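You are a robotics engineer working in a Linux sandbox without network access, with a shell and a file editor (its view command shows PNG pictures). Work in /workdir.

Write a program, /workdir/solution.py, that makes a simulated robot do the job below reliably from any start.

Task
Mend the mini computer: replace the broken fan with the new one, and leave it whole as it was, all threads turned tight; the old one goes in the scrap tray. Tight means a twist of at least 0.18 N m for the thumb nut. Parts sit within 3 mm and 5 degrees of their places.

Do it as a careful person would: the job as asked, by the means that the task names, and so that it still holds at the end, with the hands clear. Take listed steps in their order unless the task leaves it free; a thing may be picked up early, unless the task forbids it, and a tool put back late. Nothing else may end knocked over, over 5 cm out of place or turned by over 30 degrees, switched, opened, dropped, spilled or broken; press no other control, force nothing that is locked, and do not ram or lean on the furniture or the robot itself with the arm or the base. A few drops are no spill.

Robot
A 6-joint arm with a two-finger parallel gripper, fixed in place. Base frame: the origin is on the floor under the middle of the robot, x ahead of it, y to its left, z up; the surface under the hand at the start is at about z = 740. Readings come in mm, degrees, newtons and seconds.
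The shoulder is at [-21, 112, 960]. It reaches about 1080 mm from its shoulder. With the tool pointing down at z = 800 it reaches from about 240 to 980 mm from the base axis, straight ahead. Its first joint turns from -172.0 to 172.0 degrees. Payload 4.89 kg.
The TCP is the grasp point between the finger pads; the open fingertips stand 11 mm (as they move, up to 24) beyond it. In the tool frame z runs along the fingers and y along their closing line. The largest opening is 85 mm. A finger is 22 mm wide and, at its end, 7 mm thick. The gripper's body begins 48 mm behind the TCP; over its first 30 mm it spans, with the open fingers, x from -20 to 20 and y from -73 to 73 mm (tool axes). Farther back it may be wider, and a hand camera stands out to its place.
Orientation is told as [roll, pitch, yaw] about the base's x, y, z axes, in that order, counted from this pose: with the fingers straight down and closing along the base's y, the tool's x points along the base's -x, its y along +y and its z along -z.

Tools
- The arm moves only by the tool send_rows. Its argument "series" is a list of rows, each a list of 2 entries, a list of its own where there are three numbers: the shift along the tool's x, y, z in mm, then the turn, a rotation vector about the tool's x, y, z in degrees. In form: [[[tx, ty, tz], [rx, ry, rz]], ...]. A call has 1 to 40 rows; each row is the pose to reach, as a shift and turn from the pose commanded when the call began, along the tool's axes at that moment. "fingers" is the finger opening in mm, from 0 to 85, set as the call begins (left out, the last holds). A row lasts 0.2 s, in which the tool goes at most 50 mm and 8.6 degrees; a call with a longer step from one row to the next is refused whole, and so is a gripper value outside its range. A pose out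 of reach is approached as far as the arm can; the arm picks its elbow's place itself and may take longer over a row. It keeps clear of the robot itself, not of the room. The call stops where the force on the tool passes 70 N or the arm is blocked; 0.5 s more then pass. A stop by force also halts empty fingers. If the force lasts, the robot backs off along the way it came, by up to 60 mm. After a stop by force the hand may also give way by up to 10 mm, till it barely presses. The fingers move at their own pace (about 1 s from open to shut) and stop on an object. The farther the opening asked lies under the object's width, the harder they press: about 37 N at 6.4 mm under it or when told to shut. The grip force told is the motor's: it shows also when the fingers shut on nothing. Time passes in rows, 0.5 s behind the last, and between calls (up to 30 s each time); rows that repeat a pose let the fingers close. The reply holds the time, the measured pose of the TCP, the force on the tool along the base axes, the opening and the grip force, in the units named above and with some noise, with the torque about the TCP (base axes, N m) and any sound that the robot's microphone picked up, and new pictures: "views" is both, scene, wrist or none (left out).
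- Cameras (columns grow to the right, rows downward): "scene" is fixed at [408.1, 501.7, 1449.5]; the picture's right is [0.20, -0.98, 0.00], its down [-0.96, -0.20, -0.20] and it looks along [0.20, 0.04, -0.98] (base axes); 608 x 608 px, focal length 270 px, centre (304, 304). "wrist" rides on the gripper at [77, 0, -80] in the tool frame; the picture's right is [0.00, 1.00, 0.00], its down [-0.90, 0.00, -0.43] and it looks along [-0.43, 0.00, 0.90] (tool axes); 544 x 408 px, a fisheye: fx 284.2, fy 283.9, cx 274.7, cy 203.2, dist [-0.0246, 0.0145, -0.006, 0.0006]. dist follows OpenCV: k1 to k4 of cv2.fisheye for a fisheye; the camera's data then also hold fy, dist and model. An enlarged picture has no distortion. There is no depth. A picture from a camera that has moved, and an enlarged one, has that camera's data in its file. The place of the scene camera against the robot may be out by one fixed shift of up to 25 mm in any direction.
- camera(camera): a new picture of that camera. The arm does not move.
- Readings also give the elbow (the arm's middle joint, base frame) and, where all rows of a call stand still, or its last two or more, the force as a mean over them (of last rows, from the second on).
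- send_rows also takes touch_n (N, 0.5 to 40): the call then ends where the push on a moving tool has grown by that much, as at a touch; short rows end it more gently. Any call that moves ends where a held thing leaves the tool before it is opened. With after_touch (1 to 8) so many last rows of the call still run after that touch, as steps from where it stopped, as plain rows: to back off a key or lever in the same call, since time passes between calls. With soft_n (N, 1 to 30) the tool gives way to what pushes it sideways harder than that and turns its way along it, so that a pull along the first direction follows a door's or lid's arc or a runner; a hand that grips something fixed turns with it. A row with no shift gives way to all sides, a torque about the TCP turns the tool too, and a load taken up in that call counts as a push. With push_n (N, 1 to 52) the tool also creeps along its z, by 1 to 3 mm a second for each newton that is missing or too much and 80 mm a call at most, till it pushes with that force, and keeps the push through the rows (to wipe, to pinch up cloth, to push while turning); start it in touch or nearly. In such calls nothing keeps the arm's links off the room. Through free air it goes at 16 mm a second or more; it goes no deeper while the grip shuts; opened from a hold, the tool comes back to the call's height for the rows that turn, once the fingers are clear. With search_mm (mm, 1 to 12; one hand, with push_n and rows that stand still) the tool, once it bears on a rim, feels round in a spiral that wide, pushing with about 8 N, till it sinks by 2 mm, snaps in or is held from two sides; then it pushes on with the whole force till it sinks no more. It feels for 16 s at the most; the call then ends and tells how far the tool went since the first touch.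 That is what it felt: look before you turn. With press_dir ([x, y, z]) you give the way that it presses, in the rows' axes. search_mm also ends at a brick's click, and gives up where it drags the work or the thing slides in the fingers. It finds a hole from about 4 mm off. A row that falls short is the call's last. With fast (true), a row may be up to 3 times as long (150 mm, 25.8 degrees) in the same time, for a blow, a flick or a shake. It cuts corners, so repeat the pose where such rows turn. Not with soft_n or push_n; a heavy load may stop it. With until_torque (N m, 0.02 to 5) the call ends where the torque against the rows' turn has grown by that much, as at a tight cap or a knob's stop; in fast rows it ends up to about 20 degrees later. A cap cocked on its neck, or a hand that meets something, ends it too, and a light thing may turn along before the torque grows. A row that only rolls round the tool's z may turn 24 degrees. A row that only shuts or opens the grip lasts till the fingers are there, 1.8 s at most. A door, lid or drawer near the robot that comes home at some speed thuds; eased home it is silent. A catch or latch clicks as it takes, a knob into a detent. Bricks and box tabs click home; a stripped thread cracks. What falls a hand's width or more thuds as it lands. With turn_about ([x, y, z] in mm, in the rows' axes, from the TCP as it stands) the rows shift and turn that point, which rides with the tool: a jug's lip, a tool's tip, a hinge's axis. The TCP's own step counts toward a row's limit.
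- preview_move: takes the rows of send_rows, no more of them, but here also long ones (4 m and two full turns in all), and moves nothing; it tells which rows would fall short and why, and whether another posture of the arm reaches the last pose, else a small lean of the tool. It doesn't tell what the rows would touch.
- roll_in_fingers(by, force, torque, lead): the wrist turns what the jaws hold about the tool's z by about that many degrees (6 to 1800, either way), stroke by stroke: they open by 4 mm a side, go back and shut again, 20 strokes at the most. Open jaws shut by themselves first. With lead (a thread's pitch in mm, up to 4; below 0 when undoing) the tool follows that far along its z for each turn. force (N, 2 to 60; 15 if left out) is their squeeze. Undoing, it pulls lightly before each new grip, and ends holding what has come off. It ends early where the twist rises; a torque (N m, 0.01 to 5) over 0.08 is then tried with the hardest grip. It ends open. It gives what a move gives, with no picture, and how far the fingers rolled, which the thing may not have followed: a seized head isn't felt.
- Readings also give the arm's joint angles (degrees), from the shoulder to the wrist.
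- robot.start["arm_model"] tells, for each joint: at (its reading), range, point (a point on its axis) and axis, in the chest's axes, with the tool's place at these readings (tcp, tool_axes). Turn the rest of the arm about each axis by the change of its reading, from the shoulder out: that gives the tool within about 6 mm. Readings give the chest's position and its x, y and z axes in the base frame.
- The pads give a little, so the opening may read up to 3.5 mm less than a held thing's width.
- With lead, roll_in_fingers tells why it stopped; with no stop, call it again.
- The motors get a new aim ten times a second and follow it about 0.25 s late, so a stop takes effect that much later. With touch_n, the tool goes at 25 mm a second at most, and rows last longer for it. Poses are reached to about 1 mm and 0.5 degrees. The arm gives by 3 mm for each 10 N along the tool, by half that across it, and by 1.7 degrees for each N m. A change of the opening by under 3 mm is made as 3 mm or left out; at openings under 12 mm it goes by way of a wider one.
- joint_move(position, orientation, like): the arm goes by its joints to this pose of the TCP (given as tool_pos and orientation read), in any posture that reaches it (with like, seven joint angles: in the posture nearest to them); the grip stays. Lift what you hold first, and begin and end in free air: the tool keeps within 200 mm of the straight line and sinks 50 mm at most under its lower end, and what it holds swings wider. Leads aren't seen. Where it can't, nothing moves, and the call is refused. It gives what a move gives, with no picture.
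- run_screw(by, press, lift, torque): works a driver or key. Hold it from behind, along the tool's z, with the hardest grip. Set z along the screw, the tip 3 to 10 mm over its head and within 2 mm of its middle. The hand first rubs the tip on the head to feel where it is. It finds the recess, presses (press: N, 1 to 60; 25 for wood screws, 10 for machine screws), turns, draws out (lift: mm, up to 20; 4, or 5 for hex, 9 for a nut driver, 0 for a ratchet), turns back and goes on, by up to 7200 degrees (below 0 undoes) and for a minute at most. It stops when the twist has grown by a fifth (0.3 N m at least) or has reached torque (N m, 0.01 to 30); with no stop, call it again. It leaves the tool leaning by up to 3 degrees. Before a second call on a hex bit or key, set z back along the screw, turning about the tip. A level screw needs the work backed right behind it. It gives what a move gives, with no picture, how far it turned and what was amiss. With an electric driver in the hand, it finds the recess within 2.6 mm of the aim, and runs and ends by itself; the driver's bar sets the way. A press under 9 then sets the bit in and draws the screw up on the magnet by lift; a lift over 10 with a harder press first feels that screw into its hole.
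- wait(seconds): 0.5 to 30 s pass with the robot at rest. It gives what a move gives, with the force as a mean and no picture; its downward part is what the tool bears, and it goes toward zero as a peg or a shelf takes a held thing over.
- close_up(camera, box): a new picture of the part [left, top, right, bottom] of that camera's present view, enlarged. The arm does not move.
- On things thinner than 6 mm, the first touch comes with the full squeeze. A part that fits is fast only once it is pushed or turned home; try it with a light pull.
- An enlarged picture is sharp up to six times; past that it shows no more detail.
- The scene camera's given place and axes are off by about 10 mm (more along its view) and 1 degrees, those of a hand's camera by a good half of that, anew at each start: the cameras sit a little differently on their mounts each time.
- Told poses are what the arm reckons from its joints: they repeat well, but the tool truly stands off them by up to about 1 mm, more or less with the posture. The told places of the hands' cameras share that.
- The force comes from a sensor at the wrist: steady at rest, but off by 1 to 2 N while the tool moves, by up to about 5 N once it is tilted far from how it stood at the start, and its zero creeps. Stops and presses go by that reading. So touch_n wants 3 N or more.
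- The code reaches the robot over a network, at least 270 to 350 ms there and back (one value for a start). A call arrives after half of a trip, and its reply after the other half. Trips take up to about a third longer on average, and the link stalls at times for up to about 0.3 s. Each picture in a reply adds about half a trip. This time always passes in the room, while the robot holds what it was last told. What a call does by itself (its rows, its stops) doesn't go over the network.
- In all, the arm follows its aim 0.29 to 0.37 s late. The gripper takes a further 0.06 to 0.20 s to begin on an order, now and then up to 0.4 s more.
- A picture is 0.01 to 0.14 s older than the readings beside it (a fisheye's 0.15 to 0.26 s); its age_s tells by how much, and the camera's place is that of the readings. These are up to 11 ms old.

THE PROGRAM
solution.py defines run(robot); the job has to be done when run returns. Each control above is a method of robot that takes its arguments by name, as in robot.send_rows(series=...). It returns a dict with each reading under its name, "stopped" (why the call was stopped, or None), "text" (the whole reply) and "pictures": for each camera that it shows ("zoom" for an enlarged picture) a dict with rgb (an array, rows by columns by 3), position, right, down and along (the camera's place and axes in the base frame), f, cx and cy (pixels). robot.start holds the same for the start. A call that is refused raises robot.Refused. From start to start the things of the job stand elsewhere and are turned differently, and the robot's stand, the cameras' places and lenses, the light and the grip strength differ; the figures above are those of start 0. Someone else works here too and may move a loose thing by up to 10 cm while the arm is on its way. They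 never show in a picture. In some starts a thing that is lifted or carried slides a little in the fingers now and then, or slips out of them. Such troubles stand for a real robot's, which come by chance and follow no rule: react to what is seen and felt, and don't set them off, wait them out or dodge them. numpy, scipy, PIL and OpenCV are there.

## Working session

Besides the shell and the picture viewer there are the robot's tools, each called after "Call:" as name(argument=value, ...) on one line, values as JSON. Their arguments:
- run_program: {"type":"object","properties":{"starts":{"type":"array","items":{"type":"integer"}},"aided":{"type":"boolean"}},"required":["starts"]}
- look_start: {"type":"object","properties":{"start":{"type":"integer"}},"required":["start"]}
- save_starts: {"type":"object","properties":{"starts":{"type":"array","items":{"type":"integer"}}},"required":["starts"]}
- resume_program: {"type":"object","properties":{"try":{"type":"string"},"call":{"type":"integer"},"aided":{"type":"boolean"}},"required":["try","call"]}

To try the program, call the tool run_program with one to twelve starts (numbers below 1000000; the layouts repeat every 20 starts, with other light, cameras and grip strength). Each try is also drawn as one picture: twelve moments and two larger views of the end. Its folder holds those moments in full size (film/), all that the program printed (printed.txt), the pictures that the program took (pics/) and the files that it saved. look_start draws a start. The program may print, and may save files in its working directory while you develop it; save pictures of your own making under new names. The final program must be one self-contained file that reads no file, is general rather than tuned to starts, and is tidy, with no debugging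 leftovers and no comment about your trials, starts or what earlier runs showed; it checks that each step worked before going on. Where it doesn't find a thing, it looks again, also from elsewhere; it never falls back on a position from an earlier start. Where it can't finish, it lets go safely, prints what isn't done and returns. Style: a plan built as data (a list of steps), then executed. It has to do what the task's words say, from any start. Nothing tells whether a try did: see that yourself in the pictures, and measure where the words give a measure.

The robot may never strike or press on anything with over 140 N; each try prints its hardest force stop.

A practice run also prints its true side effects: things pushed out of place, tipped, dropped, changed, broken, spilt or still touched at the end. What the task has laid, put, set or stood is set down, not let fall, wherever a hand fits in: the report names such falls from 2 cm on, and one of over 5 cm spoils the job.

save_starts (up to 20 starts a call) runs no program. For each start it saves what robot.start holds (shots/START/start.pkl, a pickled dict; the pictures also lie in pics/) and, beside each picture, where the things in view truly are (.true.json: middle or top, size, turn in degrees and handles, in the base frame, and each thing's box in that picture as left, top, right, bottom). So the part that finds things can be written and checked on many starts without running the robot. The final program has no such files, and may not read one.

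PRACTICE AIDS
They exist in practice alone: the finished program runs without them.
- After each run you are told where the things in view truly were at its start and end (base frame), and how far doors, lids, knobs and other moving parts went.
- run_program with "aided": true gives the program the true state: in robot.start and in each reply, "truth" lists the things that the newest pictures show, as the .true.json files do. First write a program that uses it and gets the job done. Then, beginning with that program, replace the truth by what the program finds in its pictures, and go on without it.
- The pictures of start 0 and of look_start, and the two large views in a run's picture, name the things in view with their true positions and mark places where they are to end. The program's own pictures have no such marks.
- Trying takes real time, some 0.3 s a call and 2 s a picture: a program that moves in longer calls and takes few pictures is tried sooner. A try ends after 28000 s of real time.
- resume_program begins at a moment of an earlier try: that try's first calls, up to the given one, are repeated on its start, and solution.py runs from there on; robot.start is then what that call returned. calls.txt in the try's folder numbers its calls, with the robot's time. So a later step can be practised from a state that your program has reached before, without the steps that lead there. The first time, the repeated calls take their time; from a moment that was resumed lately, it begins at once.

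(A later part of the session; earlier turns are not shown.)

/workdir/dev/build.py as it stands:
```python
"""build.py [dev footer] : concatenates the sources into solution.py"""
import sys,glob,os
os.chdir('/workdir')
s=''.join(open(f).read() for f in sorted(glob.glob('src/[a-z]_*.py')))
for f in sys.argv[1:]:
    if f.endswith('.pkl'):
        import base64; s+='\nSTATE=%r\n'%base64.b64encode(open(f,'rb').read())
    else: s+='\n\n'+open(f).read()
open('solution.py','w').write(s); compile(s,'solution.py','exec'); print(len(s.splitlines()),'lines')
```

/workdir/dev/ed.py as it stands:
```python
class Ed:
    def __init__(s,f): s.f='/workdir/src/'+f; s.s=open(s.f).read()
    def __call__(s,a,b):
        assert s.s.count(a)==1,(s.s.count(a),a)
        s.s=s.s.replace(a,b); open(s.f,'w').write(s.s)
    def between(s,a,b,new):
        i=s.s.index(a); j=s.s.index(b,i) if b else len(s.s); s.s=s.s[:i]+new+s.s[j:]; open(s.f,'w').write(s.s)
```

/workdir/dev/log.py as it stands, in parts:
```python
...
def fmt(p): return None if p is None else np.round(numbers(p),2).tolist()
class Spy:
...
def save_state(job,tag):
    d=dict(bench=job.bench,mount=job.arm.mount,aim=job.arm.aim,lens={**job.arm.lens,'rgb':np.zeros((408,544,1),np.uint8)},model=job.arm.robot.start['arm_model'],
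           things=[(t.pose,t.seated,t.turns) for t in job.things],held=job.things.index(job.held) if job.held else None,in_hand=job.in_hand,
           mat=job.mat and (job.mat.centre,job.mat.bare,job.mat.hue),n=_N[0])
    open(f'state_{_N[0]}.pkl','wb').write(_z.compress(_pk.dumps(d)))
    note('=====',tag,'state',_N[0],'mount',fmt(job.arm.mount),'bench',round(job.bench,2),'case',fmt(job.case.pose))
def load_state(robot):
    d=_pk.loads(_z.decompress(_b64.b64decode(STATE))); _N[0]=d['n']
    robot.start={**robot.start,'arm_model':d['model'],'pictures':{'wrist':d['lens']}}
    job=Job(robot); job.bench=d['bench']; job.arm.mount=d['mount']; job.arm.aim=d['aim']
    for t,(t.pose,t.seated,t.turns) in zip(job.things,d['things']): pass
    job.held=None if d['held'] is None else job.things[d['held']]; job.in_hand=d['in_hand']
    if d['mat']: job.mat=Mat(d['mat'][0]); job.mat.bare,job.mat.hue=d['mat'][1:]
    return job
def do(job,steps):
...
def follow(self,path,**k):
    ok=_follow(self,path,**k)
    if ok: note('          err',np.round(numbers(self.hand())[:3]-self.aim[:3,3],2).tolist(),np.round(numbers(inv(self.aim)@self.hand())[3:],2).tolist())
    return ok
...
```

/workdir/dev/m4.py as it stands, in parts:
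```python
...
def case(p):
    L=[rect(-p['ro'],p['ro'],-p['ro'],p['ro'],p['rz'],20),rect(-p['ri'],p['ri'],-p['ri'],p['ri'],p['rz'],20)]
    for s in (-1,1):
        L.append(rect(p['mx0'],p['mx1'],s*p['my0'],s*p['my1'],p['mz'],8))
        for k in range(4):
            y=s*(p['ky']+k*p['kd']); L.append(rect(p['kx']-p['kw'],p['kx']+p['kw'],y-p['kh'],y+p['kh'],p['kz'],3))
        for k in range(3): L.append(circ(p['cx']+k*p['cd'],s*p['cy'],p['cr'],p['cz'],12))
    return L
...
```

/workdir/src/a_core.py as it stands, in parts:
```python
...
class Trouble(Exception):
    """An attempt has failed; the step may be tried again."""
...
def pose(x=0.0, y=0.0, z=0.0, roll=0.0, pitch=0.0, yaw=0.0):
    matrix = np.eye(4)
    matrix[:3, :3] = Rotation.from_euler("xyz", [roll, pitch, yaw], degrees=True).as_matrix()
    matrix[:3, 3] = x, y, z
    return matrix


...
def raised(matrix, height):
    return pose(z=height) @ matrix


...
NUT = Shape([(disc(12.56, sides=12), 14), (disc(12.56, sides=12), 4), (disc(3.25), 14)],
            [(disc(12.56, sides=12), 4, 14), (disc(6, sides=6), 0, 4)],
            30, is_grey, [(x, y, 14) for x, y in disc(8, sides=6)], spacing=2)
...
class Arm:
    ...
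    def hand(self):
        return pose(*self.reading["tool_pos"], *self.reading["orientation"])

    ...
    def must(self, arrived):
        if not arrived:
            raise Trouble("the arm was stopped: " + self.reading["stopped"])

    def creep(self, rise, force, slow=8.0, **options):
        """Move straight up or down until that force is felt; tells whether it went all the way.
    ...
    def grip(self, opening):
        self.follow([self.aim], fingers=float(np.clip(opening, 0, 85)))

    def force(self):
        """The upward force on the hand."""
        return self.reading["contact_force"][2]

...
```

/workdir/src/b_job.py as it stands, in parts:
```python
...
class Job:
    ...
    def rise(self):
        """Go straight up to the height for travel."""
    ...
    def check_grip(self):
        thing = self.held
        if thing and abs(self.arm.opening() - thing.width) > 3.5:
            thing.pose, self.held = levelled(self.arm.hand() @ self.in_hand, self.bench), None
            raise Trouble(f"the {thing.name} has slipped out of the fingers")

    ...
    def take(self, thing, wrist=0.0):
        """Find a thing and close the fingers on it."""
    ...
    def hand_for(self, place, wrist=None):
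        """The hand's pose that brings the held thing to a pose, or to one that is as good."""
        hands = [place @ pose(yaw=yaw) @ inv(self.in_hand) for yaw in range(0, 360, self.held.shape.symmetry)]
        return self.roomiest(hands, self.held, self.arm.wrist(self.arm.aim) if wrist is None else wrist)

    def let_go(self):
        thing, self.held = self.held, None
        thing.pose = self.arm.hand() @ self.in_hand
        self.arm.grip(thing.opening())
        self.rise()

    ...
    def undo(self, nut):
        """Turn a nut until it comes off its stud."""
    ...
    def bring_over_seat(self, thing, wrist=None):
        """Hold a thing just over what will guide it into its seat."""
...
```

```bash
cd /workdir; grep -v "  true" runs/012_start0/log.txt | cut -c1-240 | awk '/^ 11[0-9] /{p=1} p' | head -120
```

```text
 110 t272.6 send_rows {'series': 8, 'touch_n': 5, 'end': [-0.0, -0.0, -21.5, 0.0, 0.0, 0.0]} -> p[638.0, 317.7, 855.0] o[-0.1, -0.4, 164.7] F[0.5, 0.4, -0.4] T[-0.08, 0.08, 0.03] w24.0 g32.2 j-147.8 
          err [0.23, -0.14, -0.53] [-0.07, -0.34, -0.1]
 111 t274.4 send_rows {'series': 3, 'end': [0.0, 0.0, 0.0, -0.0, -0.0, 57.1]} -> p[638.1, 317.7, 854.7] o[0.2, 0.0, 107.8] F[0.3, 0.3, 0.1] T[-0.03, 0.03, 0.02] w24.0 g32.2 j-90.8 
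          err [0.33, -0.14, -0.83] [0.17, 0.06, 0.06]
 112 t276.6 send_rows {'series': 6, 'end': [-47.7, -12.6, 0.0, 0.0, 0.1, 17.9]} -> p[635.7, 367.7, 854.9] o[0.2, 0.1, 90.2] F[0.4, 0.1, -0.1] T[-0.02, 0.04, 0.01] w24.0 g31.7 j-68.9 
          err [0.46, 0.56, -0.63] [0.2, 0.1, 0.34]
 113 tNone close_up {'camera': 'wrist', 'box': [223, 232, 313, 311]} -> pNone oNone FNone TNone wNone gNone j0 
      refine NUT [635.51, 367.41, 828.23, -0.02, -0.19, -128.21] 0.95 hand: [-0.24, 0.1, -26.67, 0.08, 0.02, 141.59]
      refine NUT [635.49, 367.46, 828.17, -0.09, -0.2, -128.33] 0.95 hand: [-0.19, 0.11, -26.73, 0.0, -0.0, 141.47]
 114 t279.4 send_rows {'series': 5, 'end': [-0.2, -0.3, 55.3, -0.0, -0.0, -8.5]} -> p[635.5, 367.6, 799.6] o[0.0, 0.1, 98.3] F[-0.1, 0.0, 0.3] T[0.0, -0.01, 0.03] w24.0 g31.6 j-77.0 
          err [-0.08, 0.24, -0.66] [-0.0, 0.1, -0.05]
 115 t282.6 send_rows {'series': 13, 'touch_n': 3, 'end': [0.0, -0.0, 38.0, 0.0, 0.0, 0.0]} -> p[635.6, 367.2, 767.0] o[0.0, 0.1, 98.3] F[0.4, -0.1, 0.8] T[0.03, 0.03, 0.02] w24.0 g31.6 j-77.0 stopped in row 12: the force on the tool change
 116 t284.3 send_rows {'series': 1, 'fingers': 35.0, 'end': [0.0, 0.0, 0.0, 0.0, 0.0, 0.0]} -> p[635.6, 367.2, 767.0] o[0.0, 0.1, 98.3] F[0.13, -0.13, 0.56] T[-0.03, 0.0, 0.04] w35.2 g0.1 j-77.0 
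          err [0.02, -0.16, 0.0] [-0.0, 0.1, -0.05]
 117 t288.9 send_rows {'series': 18, 'touch_n': 5, 'end': [-0.0, 0.0, -88.5, 0.0, 0.0, 0.0]} -> p[635.7, 367.0, 855.9] o[0.0, 0.1, 98.3] F[0.3, 0.1, -0.1] T[-0.01, 0.05, 0.02] w35.2 g0.0 j-77.0 
          err [0.12, -0.36, 0.37] [-0.0, 0.1, -0.05]
===== lay_aside left thumb nut state 117 mount [-76.15, 3.99, 73.87, 155.11, 0.38, 88.96] bench 739.53 case [637.46, 249.91, 739.53, 0.0, 0.0, -0.21]
 118 t291.2 send_rows {'series': 6, 'fingers': 28, 'end': [116.5, 15.2, -0.0, 0.0, 0.0, 8.6]} -> p[637.3, 250.0, 856.0] o[-0.1, -0.1, 89.9] F[0.2, 0.0, -0.2] T[0.02, 0.02, 0.03] w28.3 g0.1 j-78.8 
          err [-0.16, 0.09, 0.47] [-0.1, -0.1, 0.11]
 119 tNone close_up {'camera': 'wrist', 'box': [105, 49, 436, 336]} -> pNone oNone FNone TNone wNone gNone j0 
      refine CASE [637.93, 250.05, 739.58, -0.0, 0.0, -0.16] 0.89 hand: [-0.15, -0.42, -116.42, -0.1, 0.1, -90.06]
 120 tNone close_up {'camera': 'wrist', 'box': [229, 55, 304, 330]} -> pNone oNone FNone TNone wNone gNone j0 
      refine BRACE [638.07, 249.98, 787.94, 0.0, -0.0, 89.86] 0.9 hand: [-0.13, -0.65, -68.06, 0.1, 0.1, -0.04]
 121 t294.4 send_rows {'series': 4, 'end': [-0.1, -0.6, 9.5, -0.0, -0.0, -0.1]} -> p[638.1, 250.2, 846.4] o[-0.1, -0.1, 89.9] F[0.5, -0.3, 0.3] T[0.03, 0.07, 0.02] w28.3 g0.0 j-78.8 
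          err [0.03, 0.22, 0.37] [-0.1, -0.1, 0.04]
 122 t295.9 send_rows {'series': 2, 'end': [0.2, 0.0, 1.5, -0.1, 0.1, 0.0]} -> p[638.2, 249.4, 844.3] o[-0.1, -0.1, 89.9] F[0.2, 0.2, 0.1] T[-0.04, 0.02, 0.01] w28.3 g0.1 j-78.9 
          err [0.15, -0.43, -0.27] [-0.17, -0.17, 0.07]
 123 t297.3 send_rows {'series': 2, 'end': [-0.4, 0.1, 0.8, -0.1, 0.1, 0.0]} -> p[638.3, 250.2, 843.7] o[-0.1, -0.1, 89.9] F[0.4, 0.5, 0.3] T[-0.07, 0.04, 0.02] w28.3 g0.1 j-78.8 
          err [0.33, -0.04, -0.04] [-0.24, -0.24, 0.1]
 124 t300.3 send_rows {'series': 9, 'touch_n': 4, 'end': [-0.1, -0.1, 30.0, 0.0, -0.0, 0.0]} -> p[638.0, 250.2, 813.2] o[0.0, -0.1, 89.9] F[0.4, 0.1, 0.4] T[-0.02, 0.04, 0.04] w28.3 g0.0 j-78.8 
          err [0.03, -0.04, -0.54] [-0.14, -0.24, 0.1]
 125 t302.3 send_rows {'series': 1, 'fingers': 8.0, 'end': [0.0, 0.0, 0.0, 0.0, -0.0, 0.0]} -> p[638.0, 250.2, 813.3] o[0.4, 0.0, 89.9] F[-0.23, 0.06, 0.42] T[-0.01, -0.02, 0.02] w18.0 g31.6 j-78.8 
          err [0.03, -0.04, -0.44] [0.26, -0.14, 0.1]
 126 t305.8 send_rows {'series': 12, 'touch_n': 5, 'end': [0.1, 0.1, -41.8, 0.0, -0.0, 0.0]} -> p[637.7, 250.2, 855.2] o[0.4, 0.0, 89.9] F[0.1, 0.2, -0.6] T[-0.04, 0.0, 0.0] w18.0 g31.0 j-78.8 
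          err [-0.27, -0.04, -0.33] [0.26, -0.14, 0.1]
 127 t308.5 send_rows {'series': 8, 'end': [122.9, 128.9, 0.6, 0.1, -0.1, -0.1]} -> p[509.1, 127.3, 855.4] o[0.1, 0.3, 89.9] F[0.6, 0.7, -0.6] T[-0.11, 0.1, 0.02] w18.0 g31.4 j-90.6 
          err [0.44, -0.47, -0.13] [0.1, 0.3, 0.04]
 128 tNone close_up {'camera': 'wrist', 'box': [218, 52, 308, 367]} -> pNone oNone FNone TNone wNone gNone j0 
      refine BRACE [508.96, 127.29, 830.0, -0.38, 0.21, 89.76] 0.92 hand: [0.12, 0.09, -25.4, -0.48, -0.09, -0.14]
 129 t311.2 send_rows {'series': 5, 'end': [0.3, -0.4, 56.6, -0.5, 0.1, -0.1]} -> p[509.2, 127.7, 799.5] o[0.4, 0.3, 89.9] F[0.8, 0.2, -0.1] T[-0.03, 0.12, 0.04] w18.0 g30.6 j-90.5 
          err [0.16, 0.22, 0.57] [-0.08, 0.22, -0.06]
 130 t314.5 send_rows {'series': 13, 'touch_n': 3, 'end': [-0.1, -0.3, 38.0, -0.0, -0.0, 0.0]} -> p[509.2, 127.7, 765.1] o[0.4, 0.2, 89.9] F[0.2, 1.1, 0.6] T[-0.11, 0.04, 0.01] w18.0 g31.6 j-90.6 stopped in row 12: the force on the tool cha
 131 t316.2 send_rows {'series': 1, 'fingers': 28.0, 'end': [0.0, 0.0, 0.0, -0.0, -0.0, 0.0]} -> p[509.2, 127.7, 765.2] o[0.4, 0.3, 89.9] F[0.23, 0.9, 0.58] T[-0.17, 0.01, 0.01] w28.1 g0.0 j-90.6 
          err [0.16, 0.22, 0.1] [-0.08, 0.22, -0.06]
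 132 t321.0 send_rows {'series': 19, 'touch_n': 5, 'end': [0.1, 0.8, -90.4, -0.0, -0.0, 0.0]} -> p[509.2, 127.6, 855.3] o[0.4, 0.2, 89.9] F[0.8, 0.5, -0.2] T[-0.06, 0.13, 0.01] w28.1 g0.0 j-90.6 
          err [0.16, 0.12, -0.23] [-0.08, 0.12, -0.06]
===== lay_aside brace state 132 mount [-76.15, 3.99, 73.87, 155.11, 0.38, 88.96] bench 739.53 case [637.93, 250.05, 739.53, 0.0, 0.0, -0.16]
 133 t323.6 send_rows {'series': 8, 'fingers': 64, 'end': [-122.7, -128.8, -1.3, 0.5, -0.1, 0.1]} -> p[638.0, 250.0, 855.3] o[0.2, -0.1, 89.9] F[0.3, 0.2, 0.5] T[-0.07, 0.03, 0.03] w64.0 g0.1 j-78.8 
          err [0.07, -0.05, -0.23] [0.2, -0.1, 0.06]
 134 tNone close_up {'camera': 'wrist', 'box': [104, 49, 436, 337]} -> pNone oNone FNone TNone wNone gNone j0 
      refine CASE [638.0, 250.07, 739.56, -0.01, 0.0, -0.17] 0.94 hand: [-0.13, -0.4, -115.73, -0.11, -0.2, -90.07]
 135 tNone close_up {'camera': 'wrist', 'box': [199, 58, 337, 319]} -> pNone oNone FNone TNone wNone gNone j0 
      refine CADDY [638.08, 250.18, 775.95, 0.0, -0.0, 89.84] 0.97 hand: [0.04, -0.36, -79.35, -0.2, 0.1, -0.06]
 136 t326.8 send_rows {'series': 4, 'end': [-0.1, -0.2, 22.3, -0.0, -0.0, 0.0]} -> p[637.9, 250.0, 833.0] o[0.2, -0.1, 89.9] F[0.2, 0.2, 0.4] T[-0.02, 0.01, 0.03] w64.0 g0.2 j-78.8 
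          err [-0.18, -0.18, -0.28] [0.2, -0.1, 0.06]
 137 t328.3 send_rows {'series': 2, 'end': [-0.1, -0.1, 1.0, 0.1, 0.1, 0.0]} -> p[638.1, 250.1, 832.2] o[0.2, -0.1, 89.9] F[0.0, 0.1, 0.5] T[-0.02, 0.0, 0.02] w64.0 g0.0 j-78.8 
          err [-0.11, -0.2, -0.07] [0.34, -0.16, 0.1]
 138 t329.8 send_rows {'series': 2, 'end': [-0.1, 0.0, 1.3, 0.1, 0.1, 0.0]} -> p[638.1, 250.0, 830.4] o[-0.2, 0.2, 89.9] F[0.5, 0.7, 0.6] T[-0.08, 0.07, 0.01] w64.0 g0.1 j-78.7 
          err [-0.1, -0.35, -0.58] [0.08, 0.07, 0.14]
 139 t332.7 send_rows {'series': 9, 'touch_n': 4, 'end': [-0.1, 0.1, 30.0, -0.0, 0.0, 0.0]} -> p[639.0, 250.4, 800.7] o[-0.2, 0.2, 89.9] F[0.1, 0.5, 0.2] T[-0.07, 0.01, 0.02] w64.0 g0.0 j-78.7 
          err [0.8, 0.05, -0.28] [0.08, 0.07, 0.14]
 140 t334.3 send_rows {'series': 1, 'fingers': 44.0, 'end': [0.0, 0.0, 0.0, -0.0, 0.0, 0.0]} -> p[638.9, 250.4, 800.8] o[-0.2, 0.2, 89.9] F[0.09, 0.65, 0.41] T[-0.09, 0.03, 0.02] w54.0 g34.1 j-78.7 
          err [0.7, 0.05, -0.18] [0.08, 0.07, 0.14]
 141 t338.5 send_rows {'series': 15, 'touch_n': 5, 'end': [0.1, -0.3, -54.6, -0.0, 0.0, 0.0]} -> p[638.4, 250.3, 855.8] o[-0.2, 0.2, 89.9] F[0.4, 0.5, -0.7] T[-0.1, 0.07, 0.0] w54.0 g34.2 j-78.7 
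          err [0.2, -0.05, 0.27] [0.08, 0.07, 0.14]
 142 t340.0 send_rows {'series': 2, 'end': [-0.0, -0.0, 0.0, -0.0, -0.0, 33.2]} -> p[638.5, 250.3, 856.1] o[-0.3, 0.2, 56.7] F[0.5, 0.6, -1.0] T[-0.1, 0.07, 0.01] w54.0 g34.6 j-45.4 
          err [0.3, -0.05, 0.57] [0.0, 0.24, 0.13]
 143 t343.3 send_rows {'series': 11, 'end': [171.0, -173.3, 0.8, -0.3, 0.2, 56.7]} -> p[689.1, 12.0, 855.8] o[-0.3, -0.1, 0.0] F[0.4, 0.7, -1.2] T[-0.12, 0.05, 0.01] w54.0 g33.2 j-11.1 
          err [0.51, -0.17, 0.27] [-0.3, -0.1, 0.12]
 144 tNone close_up {'camera': 'wrist', 'box': [170, 56, 365, 367]} -> pNone oNone FNone TNone wNone gNone j0 
      refine CADDY [689.16, 11.98, 830.83, -0.31, -0.7, -0.05] 0.87 hand: [0.02, 0.11, -24.97, -0.01, -0.6, -0.06]
 145 t346.0 send_rows {'series': 5, 'end': [-0.0, 0.7, 57.0, -0.0, 0.6, -0.0]} -> p[688.9, 13.0, 798.4] o[0.1, 0.4, 0.1] F[0.2, 0.7, -0.2] T[-0.09, 0.0, 0.05] w54.0 g33.4 j-11.2 
          err [0.29, 0.13, -0.1] [0.09, -0.2, 0.22]
 146 t349.7 send_rows {'series': 13, 'touch_n': 3, 'end': [-0.4, -0.0, 38.0, -0.0, 0.0, -0.0]} -> p[689.4, 12.9, 763.8] o[0.0, 0.3, 0.0] F[0.1, 0.5, 0.5] T[-0.11, -0.02, 0.02] w54.0 g33.6 j-11.1 stopped in row 13: the force on the tool chan
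 147 t351.4 send_rows {'series': 1, 'fingers': 64.0, 'end': [-0.0, 0.0, 0.0, -0.0, 0.0, -0.0]} -> p[689.6, 12.9, 763.8] o[-0.1, 0.8, 0.0] F[0.57, 0.59, 0.22] T[-0.1, 0.08, 0.03] w64.3 g0.0 j-11.1 
          err [0.99, 0.03, 0.0] [-0.11, 0.2, 0.12]
 148 t356.2 send_rows {'series': 19, 'touch_n': 5, 'end': [1.0, 0.0, -91.7, -0.0, 0.0, -0.0]} -> p[688.5, 13.0, 855.5] o[-0.1, 0.8, 0.0] F[0.2, 0.7, -0.2] T[-0.1, 0.01, -0.01] w64.3 g0.0 j-11.1 
          err [-0.11, 0.13, -0.03] [-0.11, 0.2, 0.12]
===== lay_aside drive caddy state 148 mount [-76.15, 3.99, 73.87, 155.11, 0.38, 88.96] bench 739.53 case [638.0, 250.07, 739.53, 0.0, 0.0, -0.17]
 149 t359.1 send_rows {'series': 9, 'fingers': 69, 'end': [28.4, 237.1, 0.3, 0.0, -0.6, 0.0]} -> p[660.8, 250.4, 855.7] o[0.0, 0.3, 0.0] F[1.1, 0.1, 0.6] T[-0.02, 0.15, 0.02] w69.1 g0.1 j10.7 
          err [0.05, 0.39, 0.17] [0.0, 0.3, 0.17]
 150 tNone close_up {'camera': 'wrist', 'box': [104, 49, 436, 294]} -> pNone oNone FNone TNone wNone gNone j0 
      refine CASE [638.03, 250.27, 739.59, -0.0, 0.0, -0.16] 0.99 hand: [-22.16, -0.13, -116.23, -0.0, -0.3, -0.16]
 151 tNone close_up {'camera': 'wrist', 'box': [201, 107, 338, 286]} -> pNone oNone FNone TNone wNone gNone j0 
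      refine DUCT [661.03, 250.28, 757.54, -0.0, 0.0, -0.16] 0.94 hand: [0.74, -0.12, -98.15, 0.0, -0.3, -0.16]
 152 t362.4 send_rows {'series': 5, 'end': [-0.3, 0.3, 40.7, 0.0, 0.0, -0.0]} -> p[661.2, 250.4, 814.5] o[0.1, 0.0, 0.0] F[0.2, 0.7, 0.4] T[-0.1, 0.02, 0.02] w69.1 g0.0 j10.7 
          err [0.17, 0.12, -0.3] [0.1, -0.0, 0.16]
 153 t363.9 send_rows {'series': 2, 'end': [0.1, -0.1, 1.0, 0.1, 0.0, 0.1]} -> p[661.3, 250.4, 813.3] o[0.1, 0.0, 0.0] F[0.2, 0.7, 0.5] T[-0.12, 0.04, 0.01] w69.1 g0.1 j10.7 
          err [0.39, 0.21, -0.5] [0.17, -0.0, 0.27]
 154 t365.3 send_rows {'series': 2, 'end': [0.2, -0.1, 1.0, 0.1, 0.0, 0.1]} -> p[661.2, 250.2, 812.5] o[0.1, 0.0, -0.5] F[0.3, 0.5, 0.1] T[-0.09, 0.03, 0.02] w69.1 g0.1 j11.2 
          err [0.48, 0.1, -0.31] [0.24, -0.0, -0.12]
 155 t368.2 send_rows {'series': 9, 'touch_n': 4, 'end': [-0.0, 0.1, 30.0, -0.0, 0.0, 0.0]} -> p[661.4, 250.2, 782.7] o[0.1, 0.0, -0.5] F[0.6, 0.6, 0.9] T[-0.09, 0.09, 0.03] w69.1 g0.0 j11.2 
          err [0.68, 0.1, -0.11] [0.24, -0.0, -0.12]
 156 t369.9 send_rows {'series': 1, 'fingers': 49.0, 'end': [0.0, 0.0, 0.0, -0.0, 0.0, 0.0]} -> p[661.4, 250.2, 783.0] o[0.0, 0.0, -0.5] F[0.58, 0.47, 0.96] T[-0.11, 0.06, 0.03] w58.8 g31.9 j11.2 heard: pop 
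          err [0.68, 0.1, 0.19] [0.14, -0.0, -0.12]
 157 t372.0 send_rows {'series': 5, 'end': [0.0, -0.0, -4.0, -0.0, 0.0, 0.0]} -> p[661.1, 249.7, 783.1] o[0.0, -0.1, -0.4] F[0.6, 0.1, -8.5] T[-0.1, 0.02, 0.07] w58.8 g32.0 j11.1 heard: snap 
          err [0.38, -0.4, -3.71] [0.14, -0.1, -0.03]
 158 t376.6 send_rows {'series': 17, 'touch_n': 5, 'end': [0.0, -0.2, -68.7, -0.0, 0.0, 0.0]} -> p[661.2, 250.5, 854.8] o[-0.1, -0.1, -0.5] F[0.8, 0.8, -11.8] T[-0.1, -0.08, 0.01] w58.8 g31.7 j11.3 
          err [0.48, 0.4, -0.73] [0.04, -0.1, -0.13]
 159 t379.1 send_rows {'series': 7, 'end': [0.7, -147.1, 0.4, -0.1, -0.0, 0.1]} -> p[659.5, 103.0, 855.0] o[-0.2, 0.1, -0.5] F[0.4, 0.9, -11.5] T[-0.14, -0.12, 0.02] w58.8 g32.5 j-2.4 
          err [0.48, -0.01, -0.53] [-0.2, 0.1, 0.03]
 160 tNone close_up {'camera': 'wrist', 'box': [153, 131, 376, 367]} -> pNone oNone FNone TNone wNone gNone j0 
      refine DUCT [659.17, 102.93, 829.85, -0.63, 0.16, -0.28] 1.0 hand: [-0.29, 0.01, -25.15, -0.43, 0.06, 0.22]
 161 t381.8 send_rows {'series': 5, 'end': [0.1, -0.1, 56.8, -0.4, -0.1, -0.1]} -> p[659.6, 103.2, 798.9] o[0.3, -0.1, -0.5] F[0.6, 0.4, -11.6] T[-0.09, -0.12, 0.02] w58.8 g32.0 j-2.6 
          err [0.68, 0.32, 0.21] [-0.13, -0.05, -0.1]
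 162 t383.2 send_rows {'series': 13, 'touch_n': 3, 'end': [0.0, -0.3, 38.0, 0.0, 0.0, 0.0]} -> p[659.3, 103.4, 797.1] o[0.4, -0.1, -0.5] F[0.5, 0.8, -11.8] T[-0.14, -0.14, 0.02] w58.8 g32.4 j-2.6 stopped in row 3: the force on the tool chan
TROUBLE the air duct has not come down where it should
 163 t387.3 send_rows {'series': 15, 'touch_n': 5, 'end': [-0.1, 0.4, -58.4, 0.0, 0.0, 0.0]} -> p[659.6, 103.2, 855.5] o[0.3, -0.1, -0.5] F[0.3, 0.6, -11.6] T[-0.08, -0.14, 0.02] w58.8 g32.0 j-2.6 
          err [0.68, 0.32, -0.03] [-0.13, -0.05, -0.1]
 164 t389.2 send_rows {'series': 4, 'end': [0.0, 0.0, 0.0, 0.4, 0.1, 0.0]} -> p[659.6, 103.1, 855.7] o[-0.3, 0.0, -0.5] F[0.6, 0.6, -12.1] T[-0.09, -0.11, 0.03] w58.8 g31.8 j-2.4 
          err [0.68, 0.22, 0.17] [-0.3, 0.0, -0.1]
 165 tNone close_up {'camera': 'wrist', 'box': [153, 132, 377, 367]} -> pNone oNone FNone TNone wNone gNone j0 
      refine DUCT [659.25, 102.99, 830.48, -0.69, 0.14, -0.37] 1.0 hand: [-0.35, 0.02, -25.22, -0.39, 0.14, 0.13]
 166 t391.9 send_rows {'series': 5, 'end': [-0.0, 0.0, 56.8, -0.4, -0.1, -0.1]} -> p[659.8, 103.4, 798.7] o[0.2, -0.1, -0.5] F[0.1, 0.5, -11.3] T[-0.08, -0.18, 0.01] w58.8 g32.2 j-2.5 
          err [0.86, 0.51, -0.05] [-0.19, 0.04, -0.19]
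 167 t393.4 send_rows {'series': 13, 'touch_n': 3, 'end': [0.1, -0.3, 38.0, 0.0, 0.0, -0.0]} -> p[659.2, 103.2, 797.1] o[0.2, 0.0, -0.5] F[0.4, 0.2, -11.7] T[-0.03, -0.11, 0.03] w58.8 g32.2 j-2.6 stopped in row 3: the force on the tool chan
TROUBLE the air duct has not come down where it should
 168 t397.5 send_rows {'series': 15, 'touch_n': 5, 'end': [-0.1, 0.4, -58.4, 0.0, 0.0, -0.0]} -> p[659.6, 103.3, 855.2] o[0.2, -0.1, -0.5] F[0.5, -0.1, -12.1] T[0.01, -0.13, 0.03] w58.8 g31.7 j-2.6 
          err [0.66, 0.41, -0.33] [-0.19, 0.04, -0.19]
 169 t399.4 send_rows {'series': 4, 'end': [0.0, 0.0, 0.0, 0.4, 0.1, 0.0]} -> p[659.5, 103.3, 855.0] o[0.2, -0.1, -0.5] F[0.5, -0.2, -12.2] T[0.01, -0.12, 0.02] w58.8 g31.7 j-2.6 
```

```bash
cd /workdir && sed -n 153,158p runs/012_start0/calls.txt | cut -c1-150; cat > dev/r2.py <<'EOF'
def run(robot):
    j=load_state(Spy(robot)); a=j.arm; _N[0]=155
    a.aim=pose(660.72,250.1,782.81,-0.14,0,-0.38)
    def st(tag):
        r=a.reading; print(tag,r['clock'],r['tool_pos'],r['orientation'],r['contact_force'],r['torque'],r['grip_width'],r['gripper_force'],[l for l in r['text'].split('\n') if 'heard' in l])
    z0=a.aim
    a.grip(49); st('grip')
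    for k in range(3): a.follow([a.aim]); st('still')
    for z in (1,2,3,4,5,6):
        a.follow([raised(z0,z)]*2); st(f'pull {z}')
        if a.hand()[2,3]>z0[2,3]+2.5: break
    a.follow([z0]*2); st('back')
    a.follow([raised(z0,-2)]*2); st('push')
    a.follow([z0]*2); st('back')
    a.grip(69); st('open')
    a.grip(49); st('grip')
    for z in (1,2,3,4,5,6):
        a.follow([raised(z0,z)]*2); st(f'pull {z}')
        if a.hand()[2,3]>z0[2,3]+2.5: break
    a.follow([z0]*2); st('back')
EOF
python3 dev/build.py dev/log.py dev/r2.py runs/012_start0/state_148.pkl
```

```text
153 363.9 s send_rows
154 365.3 s send_rows
155 368.2 s send_rows
156 369.9 s send_rows
157 372.0 s send_rows
158 376.6 s send_rows
1073 lines
```

Call:
resume_program(try="012_start0", call=155, aided=true)

```text
start 0: the program ran to its end; ended at 401 s after 22 calls; force stops 0; side effects: mc duct is still touched; picture: runs/013_start0/film.png
truly, at the start (base frame, mm): new fan middle [576.0, 429.0, 747.0], turned 66.0 degrees; drive caddy middle [638.0, 250.0, 783.0], turned -90.0 degrees; red brace middle [638.0, 250.0, 792.0], turned -90.0 degrees; blue air duct middle [661.0, 250.0, 767.0], turned -90.0 degrees; thumb nut middle [638.0, 318.0, 803.0], turned -90.0 degrees; thumb nut middle [638.0, 182.0, 803.0], turned -90.0 degrees; scrap tray top [708.0, 480.0, 744.0], turned -90.0 degrees; open computer case middle [638.0, 250.0, 772.0], turned -90.0 degrees; scrap tray middle [708.0, 480.0, 755.0], turned -90.0 degrees
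truly, at the end (base frame, mm): new fan middle [576.0, 429.0, 747.0], turned 66.0 degrees; drive caddy middle [689.0, 13.0, 746.0], turned -180.0 degrees; red brace middle [509.0, 127.0, 744.0], turned -90.0 degrees; blue air duct middle [661.0, 250.0, 768.0], turned -90.0 degrees; thumb nut middle [635.0, 367.0, 747.0], turned 75.0 degrees; thumb nut middle [570.0, 25.0, 747.0], turned 105.0 degrees; broken fan middle [638.0, 250.0, 765.0], turned -90.0 degrees; scrap tray top [708.0, 480.0, 744.0], turned -90.0 degrees; open computer case middle [638.0, 250.0, 772.0], turned -90.0 degrees; mini computer leaflet middle [897.0, 192.0, 873.0], turned -91.0 degrees; scrap tray middle [708.0, 480.0, 755.0], turned -90.0 degrees
grip 369.9 [661.5, 250.1, 783.1] [0.0, 0.0, -0.5] [0.7, 0.7, 0.7] [-0.11, 0.06, 0.03] 58.8 32.2 ['heard: pop']
still 371.2 [661.5, 250.1, 783.1] [0.0, 0.0, -0.5] [0.4, 0.3, 0.5] [-0.03, 0.04, 0.03] 58.8 32.5 []
still 372.5 [661.5, 250.1, 783.1] [0.0, 0.0, -0.5] [0.2, 0.3, 0.2] [-0.04, 0.03, 0.03] 58.8 32.5 []
still 373.7 [661.5, 250.1, 783.1] [0.0, 0.0, -0.5] [0.5, 0.4, 0.7] [-0.06, 0.0, 0.05] 58.8 32.4 []
pull 1 375.2 [661.4, 249.6, 783.1] [0.0, 0.0, -0.5] [0.9, -0.6, 0.0] [-0.16, 0.11, 0.03] 58.8 32.3 ['heard: snap']
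pull 2 376.8 [661.4, 249.6, 783.1] [0.0, 0.0, -0.5] [0.7, 0.6, -2.2] [-0.17, 0.09, 0.03] 58.8 32.4 []
pull 3 378.2 [661.4, 249.6, 783.1] [0.0, 0.0, -0.5] [0.5, 0.6, -5.1] [-0.14, 0.07, 0.02] 58.8 32.2 []
pull 4 379.6 [661.4, 249.6, 783.2] [0.0, 0.0, -0.5] [0.5, 0.7, -8.1] [-0.16, 0.09, 0.02] 58.8 32.1 []
pull 5 381.1 [661.3, 250.0, 783.5] [0.0, -0.2, -0.5] [0.5, 0.7, -10.8] [-0.15, -0.08, 0.02] 58.8 32.3 []
pull 6 382.7 [661.7, 250.1, 784.8] [0.0, -0.3, -0.5] [0.8, 0.7, -10.8] [-0.11, -0.08, 0.01] 58.8 31.6 []
back 384.1 [661.1, 249.8, 783.0] [0.0, -0.1, -0.5] [0.5, 0.6, 0.5] [-0.12, 0.04, 0.02] 58.8 32.4 []
push 385.6 [661.1, 249.8, 783.0] [0.0, 0.0, -0.5] [-0.4, 0.5, 5.0] [-0.13, 0.06, 0.02] 58.8 31.8 []
back 387.0 [661.1, 249.8, 783.0] [0.0, 0.0, -0.5] [0.3, 0.7, 3.2] [-0.13, 0.06, 0.02] 58.8 32.1 []
open 388.8 [661.1, 249.8, 783.0] [0.0, 0.0, -0.5] [0.8, 0.8, 0.2] [-0.14, 0.1, 0.03] 68.8 0.0 []
grip 390.4 [661.1, 249.8, 783.2] [0.0, -0.1, -0.5] [0.6, 0.5, 0.5] [-0.14, 0.08, 0.02] 58.8 32.9 []
pull 1 392.0 [661.1, 249.8, 783.2] [0.0, -0.1, -0.5] [0.8, 0.5, 0.6] [-0.14, 0.09, 0.03] 58.8 33.0 []
pull 2 393.5 [661.1, 249.8, 783.2] [0.0, -0.1, -0.5] [0.9, 0.7, -2.6] [-0.13, 0.07, 0.03] 58.8 33.1 []
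pull 3 395.0 [661.1, 249.8, 783.2] [0.0, -0.1, -0.5] [0.5, 0.4, -5.8] [-0.12, 0.05, 0.03] 58.8 33.0 []
pull 4 396.4 [661.1, 249.8, 783.2] [0.0, -0.1, -0.5] [0.4, 0.5, -8.9] [-0.13, 0.03, 0.03] 58.8 32.7 []
pull 5 397.9 [661.0, 250.0, 783.7] [0.1, -0.3, -0.5] [0.5, 0.5, -11.7] [-0.09, -0.13, 0.04] 58.8 33.1 []
pull 6 399.4 [661.6, 250.2, 785.0] [0.0, -0.3, -0.5] [0.5, 0.7, -11.8] [-0.12, -0.11, 0.02] 58.8 33.0 []
back 400.9 [661.9, 250.3, 784.3] [0.0, -0.1, -0.5] [0.4, 0.3, 3.6] [-0.08, 0.13, -0.01] 58.8 32.9 ['heard: pop']
```

```bash
cd /workdir && cat > dev/r2.py <<'EOF'
def run(robot):
    j=load_state(Spy(robot)); a=j.arm; _N[0]=155
    a.aim=pose(660.72,250.1,782.81,-0.14,0,-0.38)
    def st(tag):
        r=a.reading; h=[l for l in r['text'].split('\n') if 'heard' in l]
        print(tag,r['clock'],r['tool_pos'],r['orientation'],r['contact_force'],r['torque'],r['grip_width'],*h)
        return h and h[0].endswith('pop')
    z0=a.aim
    def home():
        a.follow([raised(z0,1.5)]*2)
        for z in (0,-1,-2,-3,-4,-5,-6,-7,-8):
            a.follow([raised(z0,z)]*2); st(f'  push {z}')
            if 'snap' in a.reading['text']: break
        a.follow([z0]*2); st('  rest')
    a.grip(49); st('grip')
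    a.follow([raised(z0,z) for z in (1,2,2)]); st('pull 2')
    for name,rot in (('pitch',(0,1.5,0)),('pitch',(0,-1.5,0)),('roll',(1.5,0,0)),('roll',(-1.5,0,0)),('yaw',(0,0,1.5)),('yaw',(0,0,-1.5))):
        a.follow([raised(z0,2.5)@pose(0,0,0,*rot)]*2)
        if st(f'{name} {rot}'): home()
    a.follow([z0]*2); st('rest')
    for h in (6,8,10):
        a.follow([raised(z0,h)]*2)
        if st(f'jerk {h}'): home()
        else: a.follow([raised(z0,z) for z in np.linspace(h,0,6)]); st('back')
    for k in range(2):
        a.follow([raised(z0,z) for z in (1,2,3,4,5,6)]); 
        p=st('slow 6')
        for i in range(4):
            if p: break
            a.follow([a.aim]*5); p=st('hang')
        if p: home()
        else: a.follow([raised(z0,z) for z in np.linspace(6,0,6)]); st('back')
EOF
python3 dev/build.py dev/log.py dev/r2.py runs/012_start0/state_148.pkl
```

```text
1085 lines
```

Call:
resume_program(try="012_start0", call=155)

```text
start 0: the program ran to its end; ended at 449 s after 47 calls; force stops 0; side effects: mc duct is still touched; picture: runs/014_start0/film.png
truly, at the start (base frame, mm): new fan middle [576.0, 429.0, 747.0], turned 66.0 degrees; drive caddy middle [638.0, 250.0, 783.0], turned -90.0 degrees; red brace middle [638.0, 250.0, 792.0], turned -90.0 degrees; blue air duct middle [661.0, 250.0, 767.0], turned -90.0 degrees; thumb nut middle [638.0, 318.0, 803.0], turned -90.0 degrees; thumb nut middle [638.0, 182.0, 803.0], turned -90.0 degrees; scrap tray top [708.0, 480.0, 744.0], turned -90.0 degrees; open computer case middle [638.0, 250.0, 772.0], turned -90.0 degrees; scrap tray middle [708.0, 480.0, 755.0], turned -90.0 degrees
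truly, at the end (base frame, mm): new fan middle [576.0, 429.0, 747.0], turned 66.0 degrees; drive caddy middle [689.0, 13.0, 746.0], turned -180.0 degrees; red brace middle [509.0, 127.0, 744.0], turned -90.0 degrees; blue air duct middle [660.0, 250.0, 767.0], turned -90.0 degrees; thumb nut middle [635.0, 367.0, 747.0], turned 75.0 degrees; thumb nut middle [570.0, 25.0, 747.0], turned 105.0 degrees; broken fan middle [637.0, 250.0, 765.0], turned -90.0 degrees; scrap tray top [708.0, 480.0, 744.0], turned -90.0 degrees; open computer case middle [637.0, 250.0, 772.0], turned -90.0 degrees; scrap tray middle [708.0, 480.0, 755.0], turned -90.0 degrees; mini computer leaflet middle [897.0, 192.0, 873.0], turned -91.0 degrees
2 401.2 [661.3, 250.4, 784.2] [-0.2, 0.3, -0.1] [0.4, -1.0, 7.0] [0.0, 0.17, 0.04] 58.8
  push -3 402.7 [661.2, 250.4, 784.2] [-0.1, 0.2, -0.1] [1.9, -0.4, 8.5] [-0.02, 0.2, 0.03] 58.8
  push -4 404.2 [661.4, 250.5, 784.1] [-0.2, 0.4, -0.1] [-0.3, -1.1, 11.5] [-0.02, 0.26, 0.04] 58.8
  push -5 405.7 [661.3, 250.4, 784.1] [-0.1, 0.3, -0.1] [1.4, -0.5, 13.3] [-0.05, 0.31, 0.03] 58.8
  push -6 407.1 [661.7, 250.5, 783.9] [-0.2, 0.4, -0.1] [1.1, -0.2, 15.8] [-0.12, 0.38, 0.03] 58.8
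  push -7 408.7 [661.7, 250.1, 783.0] [-0.1, 0.2, -0.1] [0.6, -1.6, 15.9] [-0.05, 0.3, 0.07] 58.8 heard: snap
  rest 410.1 [661.6, 250.1, 783.1] [-0.1, 0.1, -0.1] [0.7, -0.7, 3.1] [0.0, 0.1, 0.08] 58.8
rest 411.6 [661.6, 250.1, 783.1] [-0.1, 0.1, -0.1] [1.0, -0.6, 3.0] [-0.02, 0.13, 0.08] 58.8
jerk 6 413.0 [660.8, 250.1, 784.6] [-0.3, -0.1, -0.2] [0.4, 0.6, -11.6] [-0.09, -0.14, 0.01] 58.8
back 415.3 [661.6, 250.2, 783.2] [-0.1, 0.1, -0.2] [-0.8, 0.0, -0.5] [0.01, 0.07, 0.04] 58.8
jerk 8 416.8 [661.0, 250.2, 786.6] [-0.3, -0.1, -0.2] [0.4, 0.2, -11.5] [-0.03, -0.13, 0.02] 58.8
back 419.0 [661.1, 250.4, 783.2] [-0.1, 0.1, -0.2] [-2.1, -0.5, -2.2] [-0.03, 0.04, 0.02] 58.8
jerk 10 420.8 [660.9, 250.3, 792.4] [-0.3, -0.1, -0.2] [0.2, 0.7, -10.8] [-0.1, -0.13, -0.02] 58.8
back 423.0 [661.1, 250.6, 783.2] [-0.1, 0.0, -0.2] [0.4, 1.1, -11.6] [-0.15, -0.12, 0.04] 58.8
slow 6 425.3 [661.6, 250.8, 788.6] [-0.3, -0.1, -0.2] [-0.1, 0.6, -11.3] [-0.1, -0.21, 0.02] 58.8
hang 427.4 [661.7, 250.8, 788.6] [-0.3, -0.1, -0.2] [0.1, 0.4, -11.3] [-0.06, -0.2, 0.02] 58.8
hang 429.5 [661.7, 250.8, 788.6] [-0.3, -0.1, -0.2] [-0.1, 0.4, -11.4] [-0.06, -0.22, 0.01] 58.8
hang 431.5 [661.7, 250.9, 788.6] [-0.3, -0.1, -0.2] [0.0, 0.6, -11.3] [-0.09, -0.22, 0.02] 58.8
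hang 433.7 [661.7, 250.8, 788.6] [-0.3, -0.1, -0.2] [-0.1, 0.3, -11.4] [-0.06, -0.22, 0.02] 58.8
back 436.0 [661.4, 250.0, 783.1] [-0.1, 0.1, -0.2] [0.6, 0.6, -11.0] [0.03, 0.09, 0.05] 58.8
slow 6 438.3 [661.6, 250.3, 788.4] [-0.3, -0.1, -0.2] [0.6, 0.7, -11.7] [-0.11, -0.12, 0.0] 58.8
hang 440.3 [661.6, 250.3, 788.4] [-0.3, -0.1, -0.2] [0.4, 0.7, -11.8] [-0.11, -0.14, 0.01] 58.8
hang 442.4 [661.7, 250.3, 788.4] [-0.3, -0.1, -0.2] [0.7, 0.7, -11.7] [-0.1, -0.1, 0.02] 58.8
hang 444.5 [661.7, 250.3, 788.4] [-0.3, -0.1, -0.2] [0.7, 0.7, -11.6] [-0.1, -0.1, 0.0] 58.8
hang 446.6 [661.6, 250.3, 788.4] [-0.3, -0.1, -0.2] [0.4, 0.5, -11.7] [-0.06, -0.13, 0.0] 58.8
back 448.9 [661.0, 250.4, 783.3] [-0.1, 0.2, -0.1] [0.6, 0.4, -8.9] [-0.01, 0.17, 0.05] 58.8
```

```bash
cd /workdir; head -24 runs/014_start0/printed.txt
```

```text
grip 369.9 [661.5, 250.1, 783.1] [0.0, 0.0, -0.5] [0.7, 0.7, 0.7] [-0.11, 0.06, 0.03] 58.8 heard: pop
pull 2 371.6 [661.2, 249.6, 783.1] [0.0, 0.0, -0.4] [-0.6, -2.0, -3.6] [-0.11, 0.04, 0.08] 58.8 heard: snap
pitch (0, 1.5, 0) 373.1 [661.5, 249.6, 783.1] [0.0, 0.9, -0.4] [-0.5, -0.5, -5.7] [0.06, -0.35, 0.04] 58.8
pitch (0, -1.5, 0) 374.6 [661.1, 249.7, 783.3] [-0.1, -0.9, -0.3] [1.2, 0.0, -5.8] [0.0, 0.44, 0.04] 58.8
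roll (1.5, 0, 0) 376.0 [661.2, 249.8, 783.5] [0.2, -0.5, -0.3] [0.8, -2.3, -6.0] [-0.69, -0.14, 0.03] 58.8
roll (-1.5, 0, 0) 377.5 [661.1, 250.5, 783.8] [-0.5, -0.4, -0.3] [-1.2, 0.4, -5.3] [0.47, -0.31, 0.0] 58.8
yaw (0, 0, 1.5) 379.0 [661.4, 250.6, 785.0] [0.0, 0.2, 1.3] [0.6, 0.5, -0.2] [-0.1, 0.09, 0.0] 58.8 heard: pop
  push 0 382.0 [661.7, 250.3, 784.3] [0.0, 0.2, -0.2] [0.2, -0.5, 5.1] [-0.04, 0.09, 0.05] 58.8
  push -1 383.5 [661.7, 250.3, 784.3] [0.0, 0.2, -0.2] [0.6, -0.6, 5.1] [-0.03, 0.12, 0.07] 58.8
  push -2 385.0 [661.8, 250.3, 784.3] [0.0, 0.3, -0.2] [-0.1, -0.5, 7.8] [-0.06, 0.14, 0.05] 58.8
  push -3 386.5 [661.7, 250.2, 784.3] [0.0, 0.2, -0.2] [1.2, -0.2, 9.3] [-0.01, 0.13, 0.04] 58.8
  push -4 387.9 [661.8, 250.3, 784.1] [0.0, 0.4, -0.2] [-0.3, -0.7, 11.9] [-0.05, 0.27, 0.04] 58.8
  push -5 389.4 [661.8, 250.2, 784.1] [0.0, 0.3, -0.2] [0.9, -0.1, 13.8] [-0.07, 0.27, 0.05] 58.8
  push -6 390.9 [661.6, 250.1, 783.7] [0.1, 0.4, -0.2] [1.1, -0.1, 16.1] [-0.06, 0.37, 0.04] 58.8
  push -7 392.3 [661.5, 249.8, 783.2] [0.0, 0.2, -0.2] [-0.7, -1.4, 16.9] [-0.05, 0.22, 0.09] 58.8 heard: snap
  rest 393.8 [661.5, 249.8, 783.2] [0.0, 0.1, -0.2] [3.4, -2.2, 2.3] [-0.03, 0.05, 0.11] 58.8
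yaw (0, 0, -1.5) 395.3 [661.1, 249.8, 785.3] [-0.3, 0.2, -1.2] [2.0, -2.6, 1.5] [-0.19, 0.12, 0.31] 58.8 heard: pop
  push 0 398.3 [661.2, 250.4, 784.3] [-0.2, 0.2, -0.1] [0.7, -0.9, 4.5] [0.0, 0.11, 0.05] 58.8
  push -1 399.8 [661.3, 250.4, 784.2] [-0.2, 0.3, -0.1] [0.4, -1.0, 6.9] [-0.01, 0.19, 0.04] 58.8
  push -2 401.2 [661.3, 250.4, 784.2] [-0.2, 0.3, -0.1] [0.4, -1.0, 7.0] [0.0, 0.17, 0.04] 58.8
  push -3 402.7 [661.2, 250.4, 784.2] [-0.1, 0.2, -0.1] [1.9, -0.4, 8.5] [-0.02, 0.2, 0.03] 58.8
  push -4 404.2 [661.4, 250.5, 784.1] [-0.2, 0.4, -0.1] [-0.3, -1.1, 11.5] [-0.02, 0.26, 0.04] 58.8
  push -5 405.7 [661.3, 250.4, 784.1] [-0.1, 0.3, -0.1] [1.4, -0.5, 13.3] [-0.05, 0.31, 0.03] 58.8
  push -6 407.1 [661.7, 250.5, 783.9] [-0.2, 0.4, -0.1] [1.1, -0.2, 15.8] [-0.12, 0.38, 0.03] 58.8
```

```bash
cd /workdir && python3 - <<'EOF'
import sys; sys.path.insert(0,'dev')
from ed import Ed
a=Ed('a_core.py'); b=Ed('b_job.py')
b.between('    def pick_up(','    def hand_for(','''    def work_loose(self, thing):
        """Lift a part by a few mm; if it holds, twist it to and fro, for a hard pull would lift the case."""
        arm = self.arm
        start, idle = arm.aim, min(arm.force(), 1.0)
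        for twist in (0, 1.5, -1.5, 2, -2, 2.5, -2.5, 3, -3):
            arm.must(arm.follow([raised(start, 3) @ pose(yaw=twist)] * 2))
            if arm.force() > idle - 3.5:
                arm.must(arm.follow([raised(start, 4.5)] * 2))
                if arm.force() > idle - 3.5:
                    return
        arm.follow([start] * 2)
        self.let_go()
        raise Trouble(f"the {thing.name} does not come loose")

    def pick_up(self, thing):
        if self.held is not thing:
            self.take(thing)
        if thing.seated:
            self.work_loose(thing)
            thing.seated = False
        self.rise()
        self.check_grip()

''')
b('''        if thing.shape is NUT and thing.seated:
            self.undo(thing)
''','''        if thing.shape is NUT and thing.seated:
            self.undo(thing)
            thing.seated = False
''')
b('''            arm.creep(-9, 25, slow=9)
''','''            arm.creep(-10, 24, slow=10)
''')
EOF
cat > dev/r2.py <<'EOF'
def run(robot):
    j=load_state(Spy(robot)); a=j.arm; _N[0]=155
    a.aim=pose(660.72,250.1,782.81,-0.14,0,-0.38)
    def st(tag):
        r=a.reading; h=[l for l in r['text'].split('\n') if 'heard' in l]
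        print(tag,r['clock'],r['tool_pos'],r['orientation'][2],r['contact_force'],r['torque'][2],r['grip_width'],*h,(r['stopped'] or '')[:40])
    if not do(j,[(j.lay_aside,j.duct),(j.scrap,j.old_fan),*[(j.install,t) for t in (j.new_fan,j.duct,j.caddy,j.brace)],(j.pick_up,j.nuts[0])]): return
    nut=j.nuts[0]
    hand=j.bring_over_seat(nut,-150); save_state(j,'over'); print('over',_N[0],fmt(hand))
    a.creep(-7,3); st('touch')
EOF
python3 dev/build.py dev/log.py dev/r2.py runs/012_start0/state_148.pkl
```

```text
1078 lines
```

Call:
resume_program(try="012_start0", call=155, aided=true)

```text
start 0: the program ran to its end; ended at 655 s after 138 calls; force stops 0; side effects: mc nut1 is still touched; picture: runs/015_start0/film.png
truly, at the start (base frame, mm): new fan middle [576.0, 429.0, 747.0], turned 66.0 degrees; drive caddy middle [638.0, 250.0, 783.0], turned -90.0 degrees; red brace middle [638.0, 250.0, 792.0], turned -90.0 degrees; blue air duct middle [661.0, 250.0, 767.0], turned -90.0 degrees; thumb nut middle [638.0, 318.0, 803.0], turned -90.0 degrees; thumb nut middle [638.0, 182.0, 803.0], turned -90.0 degrees; scrap tray top [708.0, 480.0, 744.0], turned -90.0 degrees; open computer case middle [638.0, 250.0, 772.0], turned -90.0 degrees; scrap tray middle [708.0, 480.0, 755.0], turned -90.0 degrees
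truly, at the end (base frame, mm): drive caddy middle [638.0, 250.0, 783.0], turned -90.0 degrees; red brace middle [637.0, 250.0, 792.0], turned -90.0 degrees; blue air duct middle [660.0, 250.0, 767.0], turned -90.0 degrees; thumb nut middle [635.0, 367.0, 747.0], turned 75.0 degrees; thumb nut middle [637.0, 182.0, 809.0], turned -143.0 degrees; broken fan middle [708.0, 481.0, 751.0], turned -90.0 degrees; scrap tray top [708.0, 480.0, 744.0], turned -90.0 degrees; open computer case middle [638.0, 250.0, 772.0], turned -90.0 degrees; mini computer leaflet middle [897.0, 192.0, 873.0], turned -91.0 degrees; scrap tray middle [708.0, 480.0, 755.0], turned -90.0 degrees; new display panel middle [628.0, -205.0, 765.0], turned 0.0 degrees
lay_aside ['air duct'] 173 407.9
scrap ['broken fan'] 191 445.2
install ['new fan'] 211 486.2
install ['air duct'] 233 532.9
install ['drive caddy'] 253 576.0
install ['brace'] 274 619.0
pick_up ['right thumb nut'] 283 639.6
over 292 [637.69, 182.9, 822.88, 0.0, 0.01, 103.01]
touch 654.6 [637.2, 183.1, 829.8] 103.3 [-0.3, 2.2, -0.4] 0.07 24.4 stopped in row 5: the force on the tool
```

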